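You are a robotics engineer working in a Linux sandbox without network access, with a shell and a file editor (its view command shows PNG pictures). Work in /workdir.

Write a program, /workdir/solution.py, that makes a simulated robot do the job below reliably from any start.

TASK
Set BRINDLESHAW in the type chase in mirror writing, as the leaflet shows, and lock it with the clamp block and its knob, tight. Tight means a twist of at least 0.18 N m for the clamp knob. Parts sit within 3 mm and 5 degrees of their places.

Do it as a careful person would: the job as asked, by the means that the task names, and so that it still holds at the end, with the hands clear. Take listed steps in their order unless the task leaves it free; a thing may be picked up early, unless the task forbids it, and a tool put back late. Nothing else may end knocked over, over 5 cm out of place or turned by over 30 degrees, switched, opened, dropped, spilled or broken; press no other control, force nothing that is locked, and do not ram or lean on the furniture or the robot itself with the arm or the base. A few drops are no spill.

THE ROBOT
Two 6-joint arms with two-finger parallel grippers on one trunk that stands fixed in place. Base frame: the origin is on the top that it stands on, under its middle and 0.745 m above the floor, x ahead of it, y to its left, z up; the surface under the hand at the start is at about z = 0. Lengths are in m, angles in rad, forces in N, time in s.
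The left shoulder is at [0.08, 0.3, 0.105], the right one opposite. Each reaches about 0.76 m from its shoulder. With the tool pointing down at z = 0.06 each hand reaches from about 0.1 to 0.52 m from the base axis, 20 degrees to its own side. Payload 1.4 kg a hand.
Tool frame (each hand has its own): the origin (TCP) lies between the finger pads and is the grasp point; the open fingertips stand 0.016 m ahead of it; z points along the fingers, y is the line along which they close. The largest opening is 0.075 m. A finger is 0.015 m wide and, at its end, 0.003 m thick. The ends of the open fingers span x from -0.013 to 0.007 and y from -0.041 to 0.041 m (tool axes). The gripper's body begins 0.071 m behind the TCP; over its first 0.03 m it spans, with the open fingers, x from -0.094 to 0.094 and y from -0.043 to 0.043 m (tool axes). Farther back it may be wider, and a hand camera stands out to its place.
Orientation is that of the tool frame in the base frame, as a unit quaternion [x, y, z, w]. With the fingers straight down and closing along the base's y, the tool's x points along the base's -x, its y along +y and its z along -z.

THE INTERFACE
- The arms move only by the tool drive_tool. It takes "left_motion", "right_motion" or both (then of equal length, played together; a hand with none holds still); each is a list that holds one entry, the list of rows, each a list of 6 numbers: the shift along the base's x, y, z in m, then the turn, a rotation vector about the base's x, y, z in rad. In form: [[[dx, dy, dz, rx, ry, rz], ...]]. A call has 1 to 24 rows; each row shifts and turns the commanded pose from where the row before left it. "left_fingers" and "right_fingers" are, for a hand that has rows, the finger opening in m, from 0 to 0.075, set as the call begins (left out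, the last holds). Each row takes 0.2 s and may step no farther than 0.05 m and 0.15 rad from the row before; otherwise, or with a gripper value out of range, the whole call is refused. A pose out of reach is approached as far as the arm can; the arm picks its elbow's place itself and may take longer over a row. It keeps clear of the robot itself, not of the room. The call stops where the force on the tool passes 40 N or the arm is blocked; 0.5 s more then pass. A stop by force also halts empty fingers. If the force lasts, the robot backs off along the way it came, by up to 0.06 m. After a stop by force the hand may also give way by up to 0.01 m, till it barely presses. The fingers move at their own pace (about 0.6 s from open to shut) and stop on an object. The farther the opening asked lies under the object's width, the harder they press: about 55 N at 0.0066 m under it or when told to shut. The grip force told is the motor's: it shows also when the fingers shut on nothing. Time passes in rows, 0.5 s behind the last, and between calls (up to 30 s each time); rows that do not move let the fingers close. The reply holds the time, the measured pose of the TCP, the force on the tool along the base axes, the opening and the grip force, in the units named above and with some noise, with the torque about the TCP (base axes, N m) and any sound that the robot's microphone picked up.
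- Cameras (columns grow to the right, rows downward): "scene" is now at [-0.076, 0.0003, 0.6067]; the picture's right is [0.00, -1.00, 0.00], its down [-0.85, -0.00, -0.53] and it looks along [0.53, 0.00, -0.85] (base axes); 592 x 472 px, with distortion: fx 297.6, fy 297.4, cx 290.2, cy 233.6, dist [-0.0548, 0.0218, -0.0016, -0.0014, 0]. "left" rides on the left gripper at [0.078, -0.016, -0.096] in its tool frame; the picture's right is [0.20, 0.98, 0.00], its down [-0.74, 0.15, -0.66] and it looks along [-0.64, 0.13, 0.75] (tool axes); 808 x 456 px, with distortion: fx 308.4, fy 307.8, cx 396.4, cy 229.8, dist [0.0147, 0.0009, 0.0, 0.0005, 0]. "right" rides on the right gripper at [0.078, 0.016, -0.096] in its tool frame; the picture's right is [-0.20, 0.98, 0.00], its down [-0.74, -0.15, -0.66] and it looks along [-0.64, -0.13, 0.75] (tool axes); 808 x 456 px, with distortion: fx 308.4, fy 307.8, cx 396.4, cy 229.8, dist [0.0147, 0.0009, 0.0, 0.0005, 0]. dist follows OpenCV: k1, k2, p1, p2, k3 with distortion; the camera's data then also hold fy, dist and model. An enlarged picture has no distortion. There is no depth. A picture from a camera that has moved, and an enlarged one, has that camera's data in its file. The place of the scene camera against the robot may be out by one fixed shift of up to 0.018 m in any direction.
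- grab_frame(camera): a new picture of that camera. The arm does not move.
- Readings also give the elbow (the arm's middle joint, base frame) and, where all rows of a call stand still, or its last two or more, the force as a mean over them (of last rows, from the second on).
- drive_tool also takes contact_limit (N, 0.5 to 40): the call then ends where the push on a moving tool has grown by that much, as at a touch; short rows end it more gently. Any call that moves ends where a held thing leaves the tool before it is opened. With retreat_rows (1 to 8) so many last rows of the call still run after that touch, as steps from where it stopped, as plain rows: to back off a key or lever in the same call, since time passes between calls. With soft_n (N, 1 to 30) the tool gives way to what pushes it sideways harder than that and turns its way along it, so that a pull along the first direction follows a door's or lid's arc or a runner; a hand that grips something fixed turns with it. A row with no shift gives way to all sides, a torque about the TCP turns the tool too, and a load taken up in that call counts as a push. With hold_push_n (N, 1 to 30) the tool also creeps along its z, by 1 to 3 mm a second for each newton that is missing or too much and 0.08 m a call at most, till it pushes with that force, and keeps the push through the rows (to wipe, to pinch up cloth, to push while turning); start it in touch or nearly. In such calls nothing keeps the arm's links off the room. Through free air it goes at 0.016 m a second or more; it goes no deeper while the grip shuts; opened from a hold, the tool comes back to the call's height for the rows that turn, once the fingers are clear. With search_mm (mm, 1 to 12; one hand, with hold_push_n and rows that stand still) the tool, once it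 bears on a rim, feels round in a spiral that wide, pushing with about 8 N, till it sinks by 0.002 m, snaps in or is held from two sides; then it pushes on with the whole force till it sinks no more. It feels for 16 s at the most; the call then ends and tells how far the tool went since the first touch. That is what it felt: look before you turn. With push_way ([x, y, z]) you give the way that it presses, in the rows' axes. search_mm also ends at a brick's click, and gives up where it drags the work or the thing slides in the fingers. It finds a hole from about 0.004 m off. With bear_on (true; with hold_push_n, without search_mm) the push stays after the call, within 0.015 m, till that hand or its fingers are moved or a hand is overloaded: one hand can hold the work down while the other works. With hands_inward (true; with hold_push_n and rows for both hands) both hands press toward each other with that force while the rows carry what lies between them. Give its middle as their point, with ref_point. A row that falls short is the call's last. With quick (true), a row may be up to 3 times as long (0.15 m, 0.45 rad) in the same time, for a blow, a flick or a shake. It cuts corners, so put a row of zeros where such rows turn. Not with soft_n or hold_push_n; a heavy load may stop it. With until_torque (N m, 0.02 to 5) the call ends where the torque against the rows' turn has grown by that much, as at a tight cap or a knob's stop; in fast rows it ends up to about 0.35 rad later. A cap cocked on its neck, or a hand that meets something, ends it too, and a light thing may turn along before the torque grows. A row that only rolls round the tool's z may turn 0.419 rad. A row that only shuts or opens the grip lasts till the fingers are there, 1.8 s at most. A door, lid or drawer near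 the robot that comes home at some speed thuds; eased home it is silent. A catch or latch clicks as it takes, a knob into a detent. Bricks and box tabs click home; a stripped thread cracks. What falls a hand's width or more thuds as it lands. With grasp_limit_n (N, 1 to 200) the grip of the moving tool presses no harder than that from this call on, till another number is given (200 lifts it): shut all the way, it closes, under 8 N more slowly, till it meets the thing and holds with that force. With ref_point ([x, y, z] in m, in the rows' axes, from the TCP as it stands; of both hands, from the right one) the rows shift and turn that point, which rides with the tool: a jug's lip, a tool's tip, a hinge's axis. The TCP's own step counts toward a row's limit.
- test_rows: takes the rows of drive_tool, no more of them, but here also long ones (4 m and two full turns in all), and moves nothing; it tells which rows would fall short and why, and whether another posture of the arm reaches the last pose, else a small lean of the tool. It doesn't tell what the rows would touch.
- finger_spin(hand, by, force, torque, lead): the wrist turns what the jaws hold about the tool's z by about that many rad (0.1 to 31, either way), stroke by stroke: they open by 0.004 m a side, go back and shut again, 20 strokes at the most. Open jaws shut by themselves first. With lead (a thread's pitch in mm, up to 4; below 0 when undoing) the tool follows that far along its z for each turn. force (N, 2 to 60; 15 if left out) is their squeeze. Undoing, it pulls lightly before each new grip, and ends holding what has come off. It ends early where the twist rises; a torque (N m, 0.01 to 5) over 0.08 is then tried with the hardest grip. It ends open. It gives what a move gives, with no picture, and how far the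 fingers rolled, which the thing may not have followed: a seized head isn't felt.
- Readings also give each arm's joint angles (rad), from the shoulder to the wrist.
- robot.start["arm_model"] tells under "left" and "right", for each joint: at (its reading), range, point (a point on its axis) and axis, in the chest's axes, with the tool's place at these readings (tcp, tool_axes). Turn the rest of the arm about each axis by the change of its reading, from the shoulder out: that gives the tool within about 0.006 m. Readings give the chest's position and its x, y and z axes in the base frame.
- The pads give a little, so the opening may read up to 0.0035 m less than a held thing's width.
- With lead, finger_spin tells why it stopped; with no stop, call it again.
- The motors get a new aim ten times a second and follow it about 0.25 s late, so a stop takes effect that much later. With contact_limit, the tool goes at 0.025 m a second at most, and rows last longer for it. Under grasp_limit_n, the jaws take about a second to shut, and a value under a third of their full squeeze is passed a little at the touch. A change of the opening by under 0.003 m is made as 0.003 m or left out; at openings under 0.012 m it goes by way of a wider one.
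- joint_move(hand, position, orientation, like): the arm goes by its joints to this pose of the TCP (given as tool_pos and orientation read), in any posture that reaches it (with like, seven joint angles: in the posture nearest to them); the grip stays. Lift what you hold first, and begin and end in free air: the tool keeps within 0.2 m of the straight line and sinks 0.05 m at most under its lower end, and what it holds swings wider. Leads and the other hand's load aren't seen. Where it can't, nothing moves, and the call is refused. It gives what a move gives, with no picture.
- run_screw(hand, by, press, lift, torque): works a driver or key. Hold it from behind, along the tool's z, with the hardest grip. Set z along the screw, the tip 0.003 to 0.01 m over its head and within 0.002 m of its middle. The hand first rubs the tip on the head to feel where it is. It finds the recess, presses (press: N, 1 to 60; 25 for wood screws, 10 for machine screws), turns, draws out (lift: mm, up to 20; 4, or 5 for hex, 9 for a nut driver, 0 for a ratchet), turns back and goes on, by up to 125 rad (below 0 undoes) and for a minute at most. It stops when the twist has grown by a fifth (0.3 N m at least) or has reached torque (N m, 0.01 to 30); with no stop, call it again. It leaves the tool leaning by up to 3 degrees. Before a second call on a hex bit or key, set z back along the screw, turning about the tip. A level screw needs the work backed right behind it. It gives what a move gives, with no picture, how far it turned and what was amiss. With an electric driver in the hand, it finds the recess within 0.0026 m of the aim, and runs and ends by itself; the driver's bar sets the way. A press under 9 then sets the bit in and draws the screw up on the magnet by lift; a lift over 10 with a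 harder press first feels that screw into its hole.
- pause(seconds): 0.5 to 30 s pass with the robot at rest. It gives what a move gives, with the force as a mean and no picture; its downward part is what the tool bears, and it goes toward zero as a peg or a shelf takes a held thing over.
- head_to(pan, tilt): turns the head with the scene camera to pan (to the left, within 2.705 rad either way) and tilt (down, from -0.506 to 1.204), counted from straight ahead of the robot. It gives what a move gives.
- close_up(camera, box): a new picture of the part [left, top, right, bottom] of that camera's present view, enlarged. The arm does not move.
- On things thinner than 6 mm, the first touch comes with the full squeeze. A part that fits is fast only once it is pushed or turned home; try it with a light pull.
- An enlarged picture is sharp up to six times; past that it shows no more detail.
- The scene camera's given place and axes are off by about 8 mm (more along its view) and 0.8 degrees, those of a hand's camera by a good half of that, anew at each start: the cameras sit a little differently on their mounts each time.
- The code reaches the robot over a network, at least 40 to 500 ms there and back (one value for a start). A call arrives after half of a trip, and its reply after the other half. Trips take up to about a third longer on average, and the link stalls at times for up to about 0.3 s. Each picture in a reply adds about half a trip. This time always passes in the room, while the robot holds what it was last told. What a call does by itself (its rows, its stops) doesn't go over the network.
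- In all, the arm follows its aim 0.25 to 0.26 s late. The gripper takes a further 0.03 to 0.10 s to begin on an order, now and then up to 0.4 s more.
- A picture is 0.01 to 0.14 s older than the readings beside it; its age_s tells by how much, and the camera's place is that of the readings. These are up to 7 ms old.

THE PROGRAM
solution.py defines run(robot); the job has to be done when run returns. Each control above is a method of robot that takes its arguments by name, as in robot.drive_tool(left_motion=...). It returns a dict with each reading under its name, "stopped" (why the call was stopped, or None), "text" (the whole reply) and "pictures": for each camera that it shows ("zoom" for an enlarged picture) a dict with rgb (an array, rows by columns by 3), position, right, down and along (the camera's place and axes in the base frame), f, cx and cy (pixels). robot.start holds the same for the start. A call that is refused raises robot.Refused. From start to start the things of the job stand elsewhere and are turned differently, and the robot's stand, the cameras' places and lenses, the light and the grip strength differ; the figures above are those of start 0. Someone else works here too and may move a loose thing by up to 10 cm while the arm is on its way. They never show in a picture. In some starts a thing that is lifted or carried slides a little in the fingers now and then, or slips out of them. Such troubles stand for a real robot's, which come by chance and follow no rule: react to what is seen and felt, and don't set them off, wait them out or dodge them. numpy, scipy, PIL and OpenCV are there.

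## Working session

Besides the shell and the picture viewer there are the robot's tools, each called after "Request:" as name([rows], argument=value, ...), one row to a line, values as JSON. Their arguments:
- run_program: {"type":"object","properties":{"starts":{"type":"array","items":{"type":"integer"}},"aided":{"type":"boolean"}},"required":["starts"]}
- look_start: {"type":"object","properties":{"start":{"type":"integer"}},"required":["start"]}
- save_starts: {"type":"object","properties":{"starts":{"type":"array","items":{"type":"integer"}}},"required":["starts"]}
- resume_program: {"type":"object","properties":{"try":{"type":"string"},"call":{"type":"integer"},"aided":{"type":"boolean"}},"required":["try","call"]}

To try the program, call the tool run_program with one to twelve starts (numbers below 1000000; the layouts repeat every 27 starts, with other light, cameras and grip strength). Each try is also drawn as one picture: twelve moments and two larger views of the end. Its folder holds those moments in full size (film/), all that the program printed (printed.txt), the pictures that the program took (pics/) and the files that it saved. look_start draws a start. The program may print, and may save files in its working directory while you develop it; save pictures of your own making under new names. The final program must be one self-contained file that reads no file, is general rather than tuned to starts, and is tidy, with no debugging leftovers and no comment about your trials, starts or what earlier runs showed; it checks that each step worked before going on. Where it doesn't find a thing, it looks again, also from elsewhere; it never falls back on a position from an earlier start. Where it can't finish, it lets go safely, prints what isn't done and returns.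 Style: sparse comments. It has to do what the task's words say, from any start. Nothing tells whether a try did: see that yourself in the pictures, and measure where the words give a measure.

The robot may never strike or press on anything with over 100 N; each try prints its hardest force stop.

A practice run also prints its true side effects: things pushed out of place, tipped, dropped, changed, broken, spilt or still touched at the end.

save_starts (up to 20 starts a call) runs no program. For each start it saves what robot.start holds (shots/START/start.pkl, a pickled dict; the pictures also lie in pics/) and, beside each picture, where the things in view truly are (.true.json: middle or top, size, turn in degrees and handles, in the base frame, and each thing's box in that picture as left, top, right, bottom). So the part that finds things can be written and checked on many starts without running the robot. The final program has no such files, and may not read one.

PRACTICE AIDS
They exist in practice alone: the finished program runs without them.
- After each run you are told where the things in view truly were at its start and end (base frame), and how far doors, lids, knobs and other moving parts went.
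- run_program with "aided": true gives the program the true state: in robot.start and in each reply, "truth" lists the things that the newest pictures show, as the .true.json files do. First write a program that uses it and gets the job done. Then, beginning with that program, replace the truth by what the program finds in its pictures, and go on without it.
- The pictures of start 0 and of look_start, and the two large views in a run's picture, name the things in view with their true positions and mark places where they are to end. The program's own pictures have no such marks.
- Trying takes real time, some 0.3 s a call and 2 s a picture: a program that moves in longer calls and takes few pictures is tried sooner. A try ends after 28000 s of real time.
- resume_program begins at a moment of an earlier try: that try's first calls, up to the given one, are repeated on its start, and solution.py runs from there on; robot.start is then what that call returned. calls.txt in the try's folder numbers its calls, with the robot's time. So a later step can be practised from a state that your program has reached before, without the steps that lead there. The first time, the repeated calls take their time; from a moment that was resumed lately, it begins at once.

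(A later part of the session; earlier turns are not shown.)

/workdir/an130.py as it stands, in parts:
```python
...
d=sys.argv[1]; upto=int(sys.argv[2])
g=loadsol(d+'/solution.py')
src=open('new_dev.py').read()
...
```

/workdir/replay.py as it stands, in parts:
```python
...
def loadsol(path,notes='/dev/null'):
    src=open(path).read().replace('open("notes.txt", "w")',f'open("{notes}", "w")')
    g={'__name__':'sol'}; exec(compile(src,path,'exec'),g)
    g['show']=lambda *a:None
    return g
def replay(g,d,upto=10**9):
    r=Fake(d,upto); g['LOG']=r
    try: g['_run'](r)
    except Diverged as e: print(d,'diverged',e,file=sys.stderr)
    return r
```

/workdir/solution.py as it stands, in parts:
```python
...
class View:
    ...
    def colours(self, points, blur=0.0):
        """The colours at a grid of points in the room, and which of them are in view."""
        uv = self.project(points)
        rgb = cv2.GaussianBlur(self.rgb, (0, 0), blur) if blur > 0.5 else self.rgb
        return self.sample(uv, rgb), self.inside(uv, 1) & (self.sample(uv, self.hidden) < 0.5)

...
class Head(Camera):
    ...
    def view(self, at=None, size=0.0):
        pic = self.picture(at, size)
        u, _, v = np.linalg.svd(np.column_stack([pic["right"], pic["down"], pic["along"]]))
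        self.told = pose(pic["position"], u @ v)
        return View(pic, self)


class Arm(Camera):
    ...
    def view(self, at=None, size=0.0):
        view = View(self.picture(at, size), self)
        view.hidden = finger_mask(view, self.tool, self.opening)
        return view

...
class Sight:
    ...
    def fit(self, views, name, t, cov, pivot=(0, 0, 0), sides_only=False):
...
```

View /workdir/m2.png

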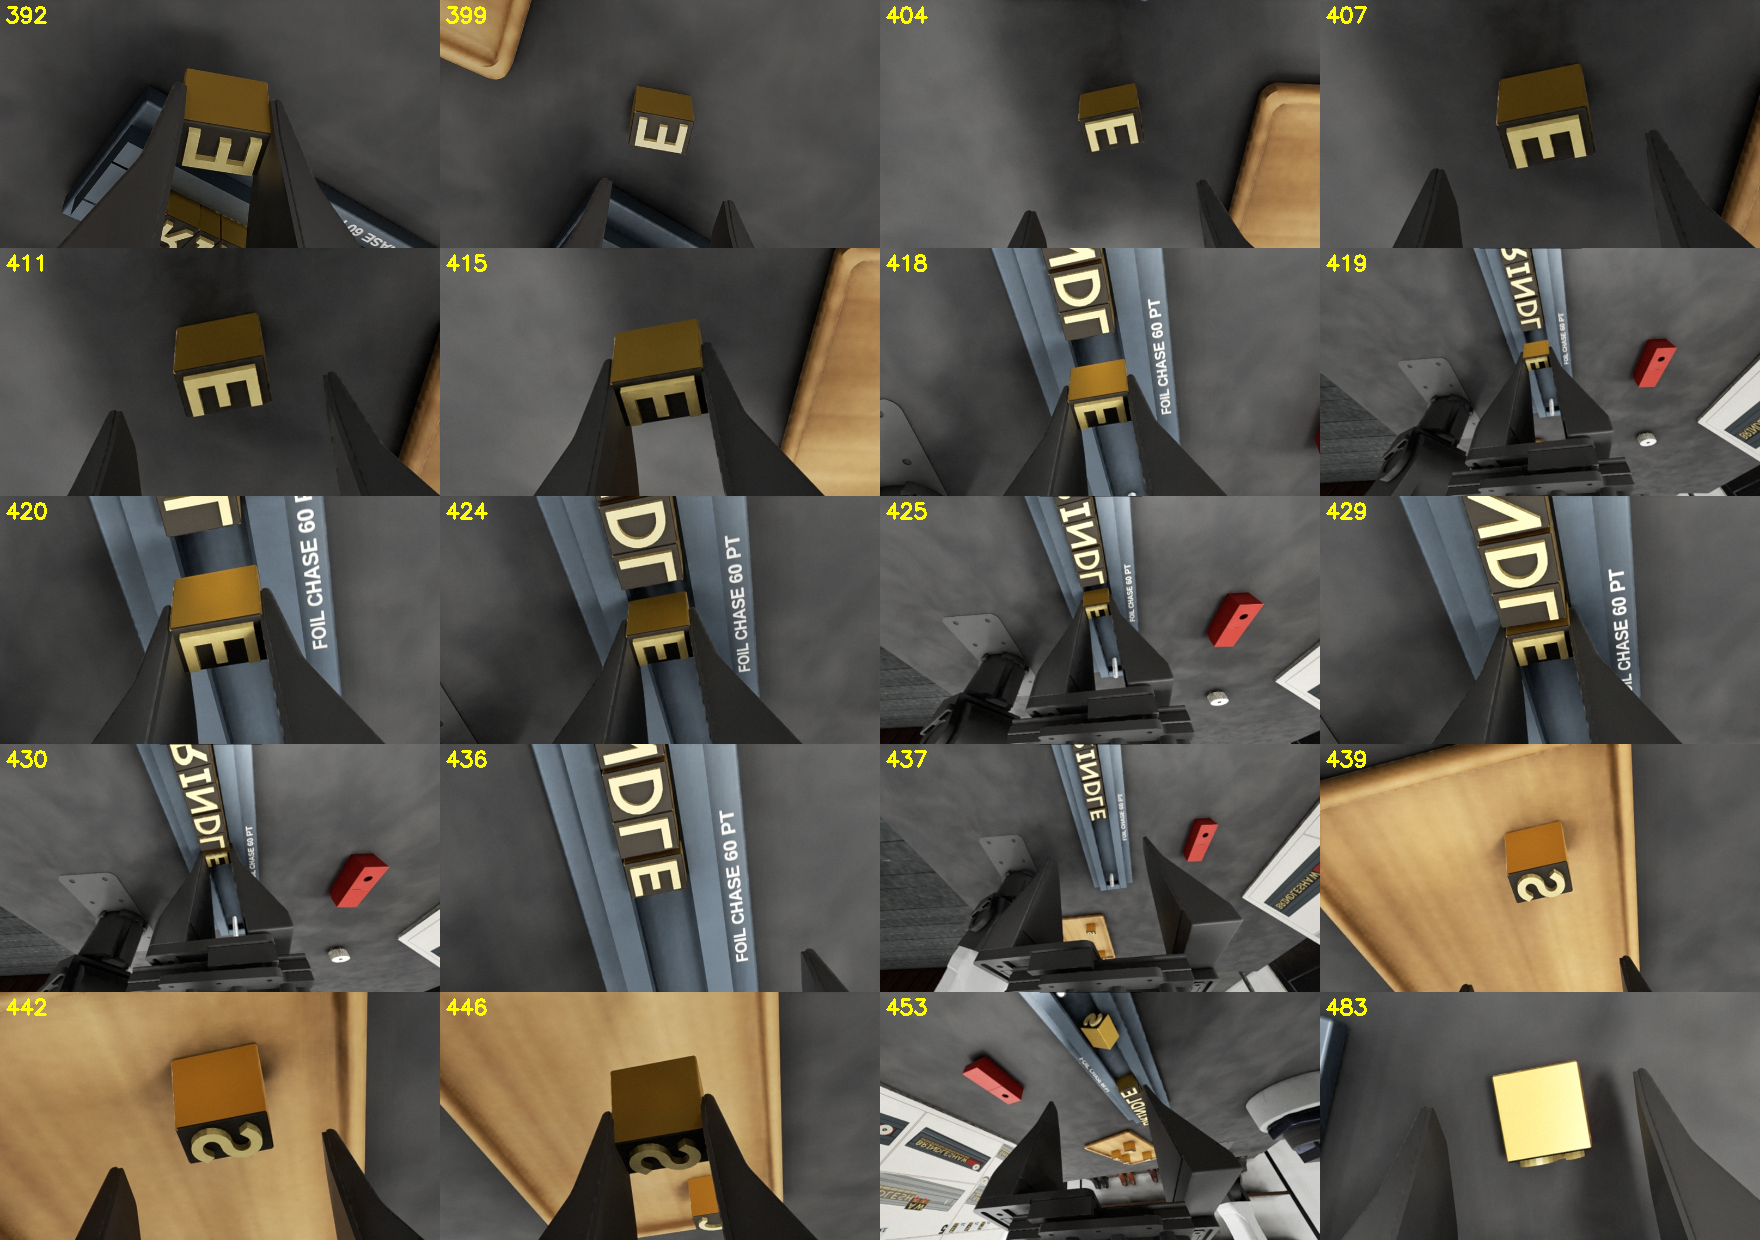

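```bash
cd /workdir; cat > an131.py <<'E'
import sys,cv2
from replay import *
d='runs/053_start2708'
g=loadsol(d+'/solution.py'); old=g['Sight'].take_in; out={}
def hook(self,view,name,fit):
    old(self,view,name,fit)
    if name in ('S','N','H','I') and view.camera.name!='scene' and np.linalg.norm((view.eye-fit.pose)[:3,3])<0.17:
        x,y=np.meshgrid(np.arange(-100,101)*1e-4,np.arange(110,-111,-1)*1e-4)
        rgb,_=view.colours(g['apply'](fit.pose,np.stack([x,y,0*x+g['FACE']],-1)))
        out.setdefault(name,[]).append((fit.support,rgb))
g['Sight'].take_in=hook
replay(g,d,400)
rows=[]
for n,v in out.items():
    row=[]
    for s,rgb in sorted(v,key=lambda a:-a[0])[:2]:
        a=rgb.mean(2); a=np.clip((a-a.min())/(np.percentile(a,95)-a.min()),0,1)*255
        row+= [rgb[...,::-1], np.dstack([a,a[::-1,::-1],a[::-1,::-1]])]
    while len(row)<4: row.append(0*row[0])
    rows.append(np.hstack(row))
cv2.imwrite('m3.png',cv2.resize(np.vstack(rows).astype(np.uint8),None,fx=1.3,fy=1.3))
E
timeout 300 python3 an131.py
```

```text
runs/053_start2708 diverged end
```

View /workdir/m3.png

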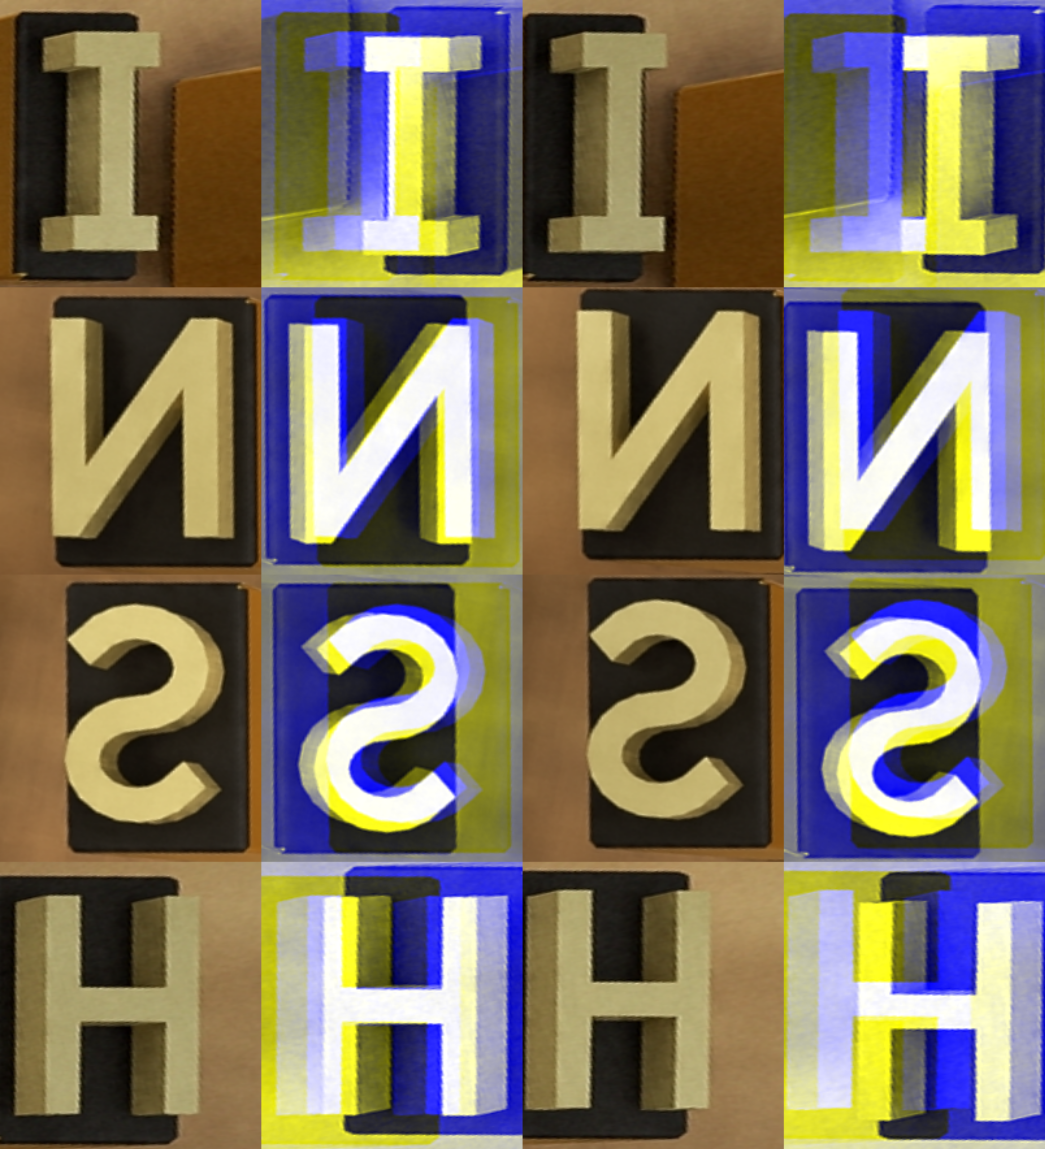

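```bash
cd /workdir; cat > an132.py <<'E'
import glob,cv2,numpy as np,sys
def sheet(jobs,out):
    rows=[]
    for s,n in jobs:
        d=f'/workdir/runs/054_start{s}/'
        calls=[l.split() for l in open(d+'calls.txt')]
        pc=[int(c[0]) for c in calls if c[3] in('close_up','grab_frame')]
        fs=[f for k,f in sorted((int(f.split('/')[-1].split('_')[0]),f) for f in glob.glob(d+'pics/*.png')) if k]
        i=max(k for k,c in enumerate(pc) if c<n)
        row=[]
        for k in range(i-5,i+3):
            k=min(k,len(fs)-1)
            im=cv2.resize(cv2.imread(fs[k]),(240,135)); cv2.putText(im,f'{s}:{pc[k]}'+('*' if pc[k]>n else ''),(3,14),0,0.5,(0,255,255),1); row.append(im)
        rows.append(np.hstack(row))
    cv2.imwrite(out,np.vstack(rows))
sheet([(5400,574),(5407,603),(5409,618),(5411,487),(5411,686),(5413,323),(5413,358),(5413,626),(5415,110),(5415,188),(5415,805)],'m4.png')
sheet([(5423,356),(5423,487),(5423,721)]+[(5426,n) for n in (86,103,153,177,196,239,323,418)],'m5.png')
E
python3 an132.py
```

```text
(no output)
```

View /workdir/m4.png

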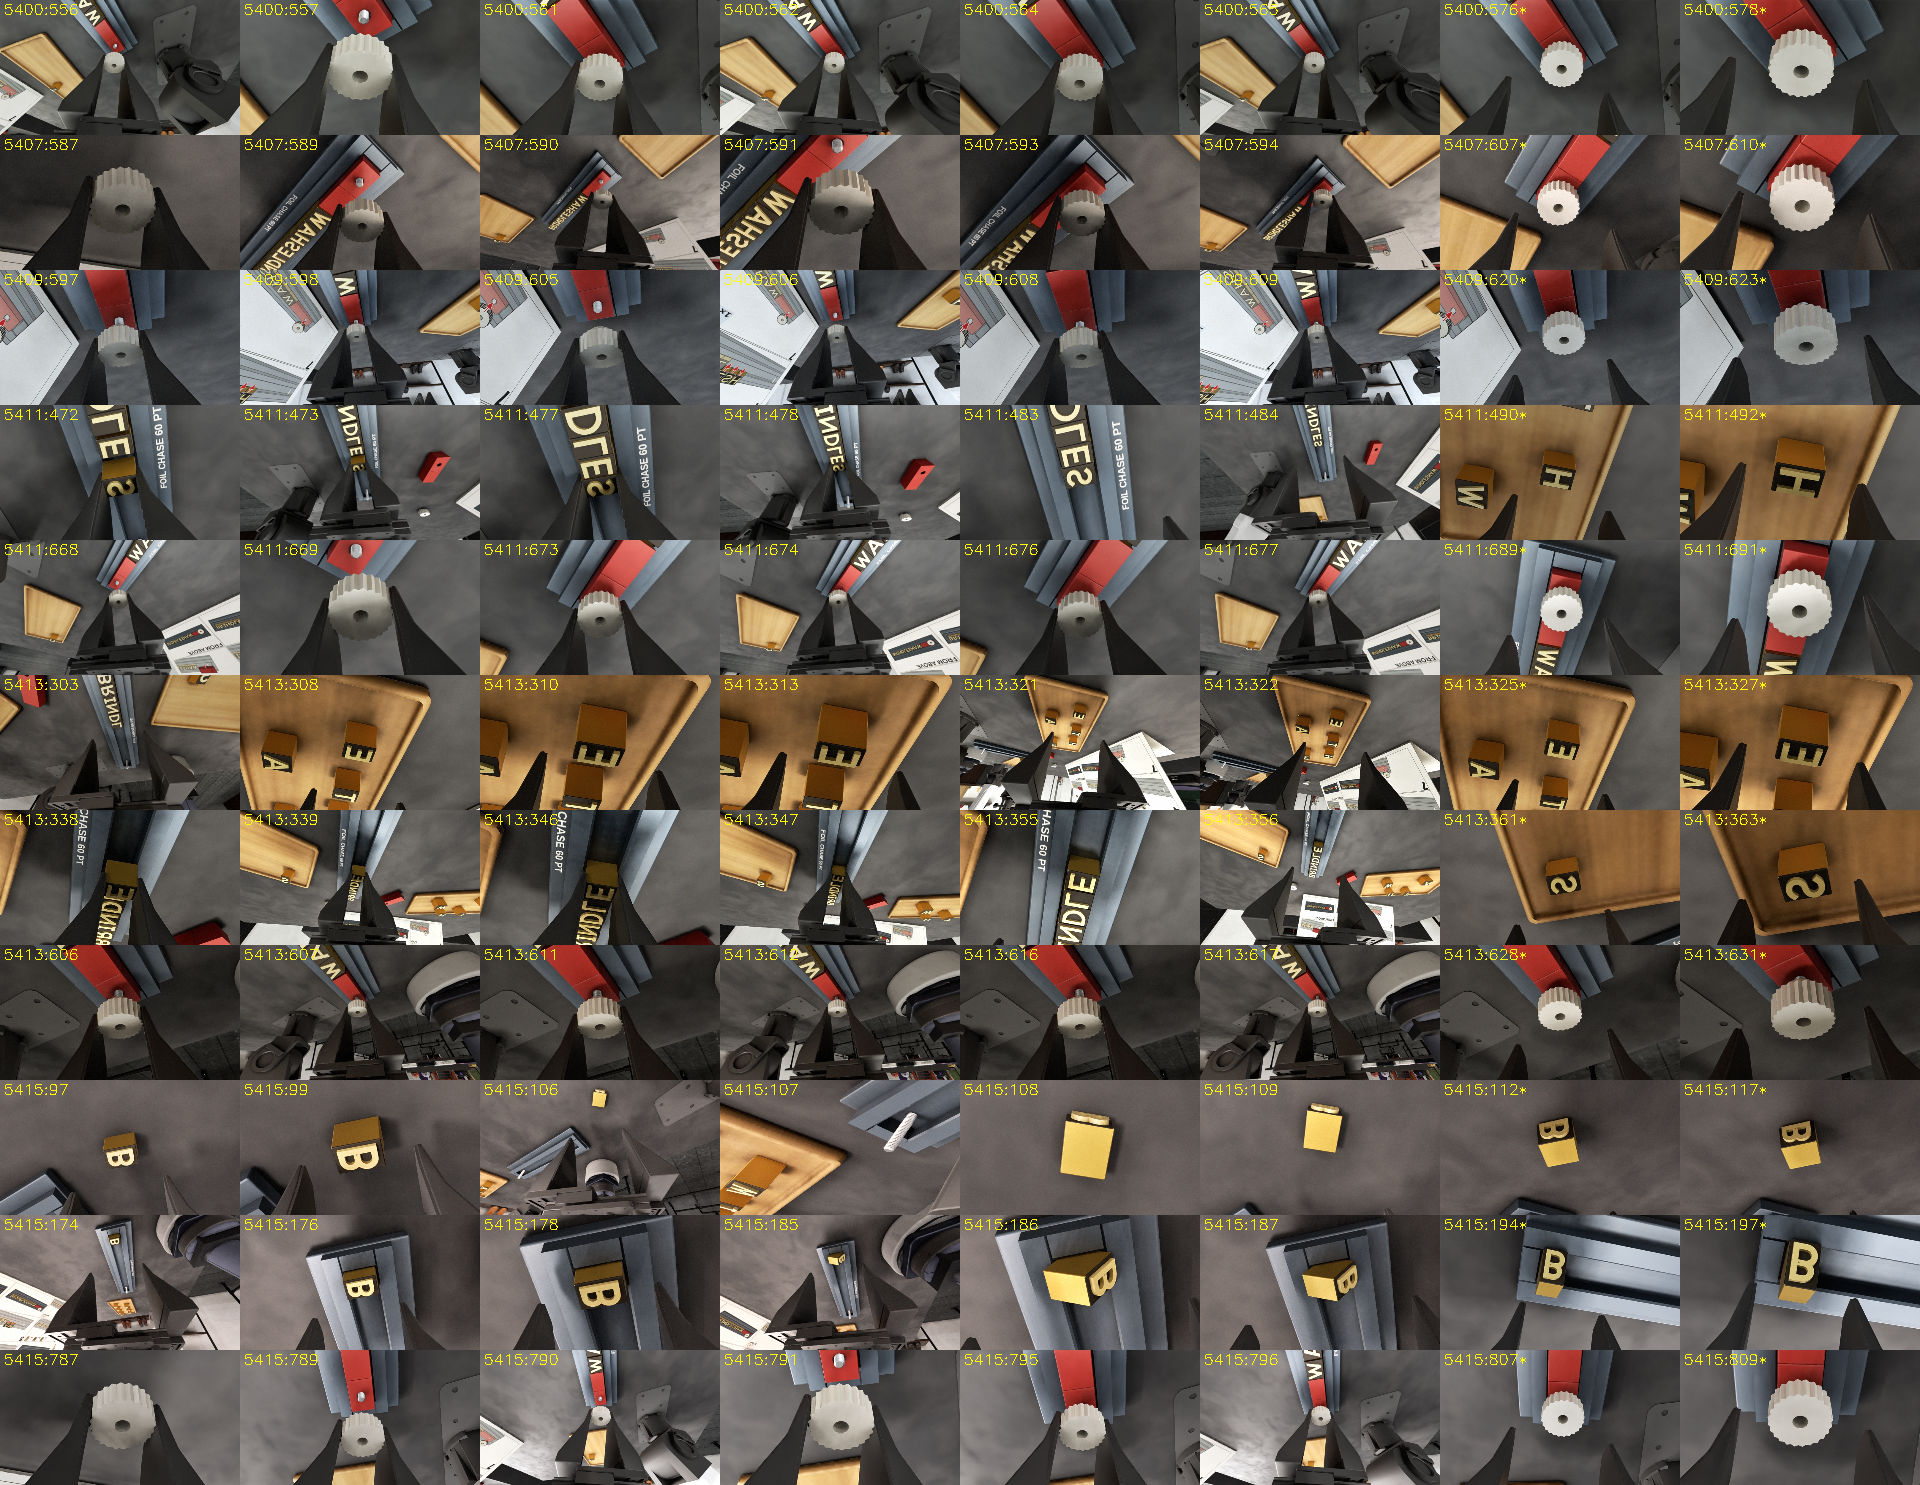

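View /workdir/m5.png

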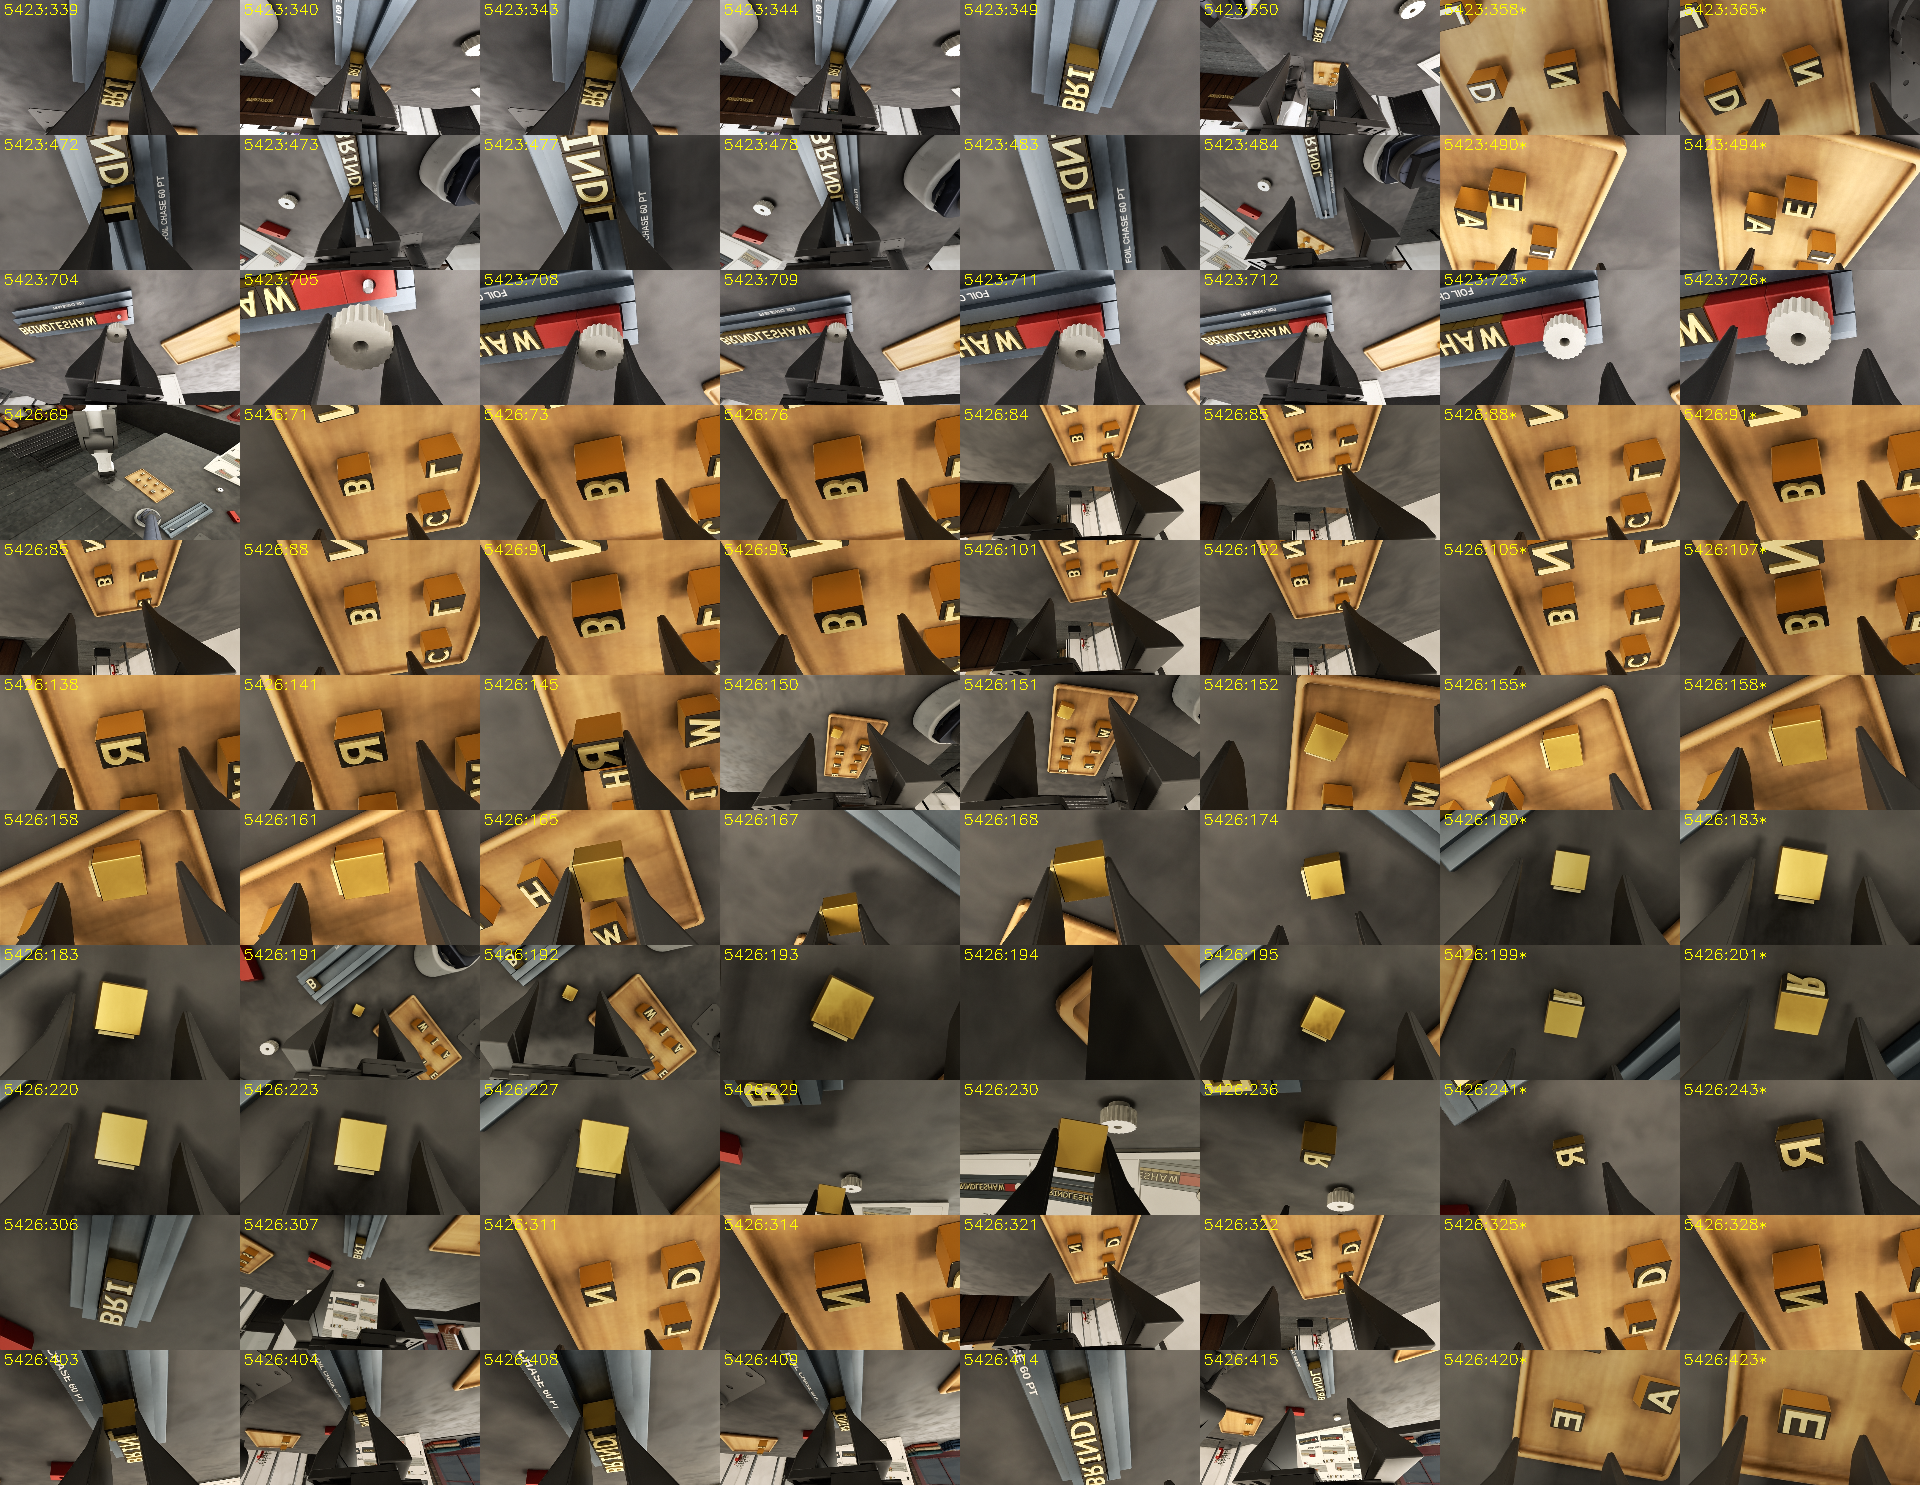

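```bash
cd /workdir; cmp solution.py final_v16.py && cmp solution.py runs/054_start5400/solution.py && echo "solution.py is the tested file"
```

```text
solution.py is the tested file
```

```bash
cd /workdir && cmp solution.py final_v16.py && echo same && python3 -m py_compile solution.py && echo compiles && wc -l solution.py && grep -nE "open\(|truth|pickle|imwrite|\.save\(" solution.py | head
```

```text
same
compiles
2352 solution.py
```

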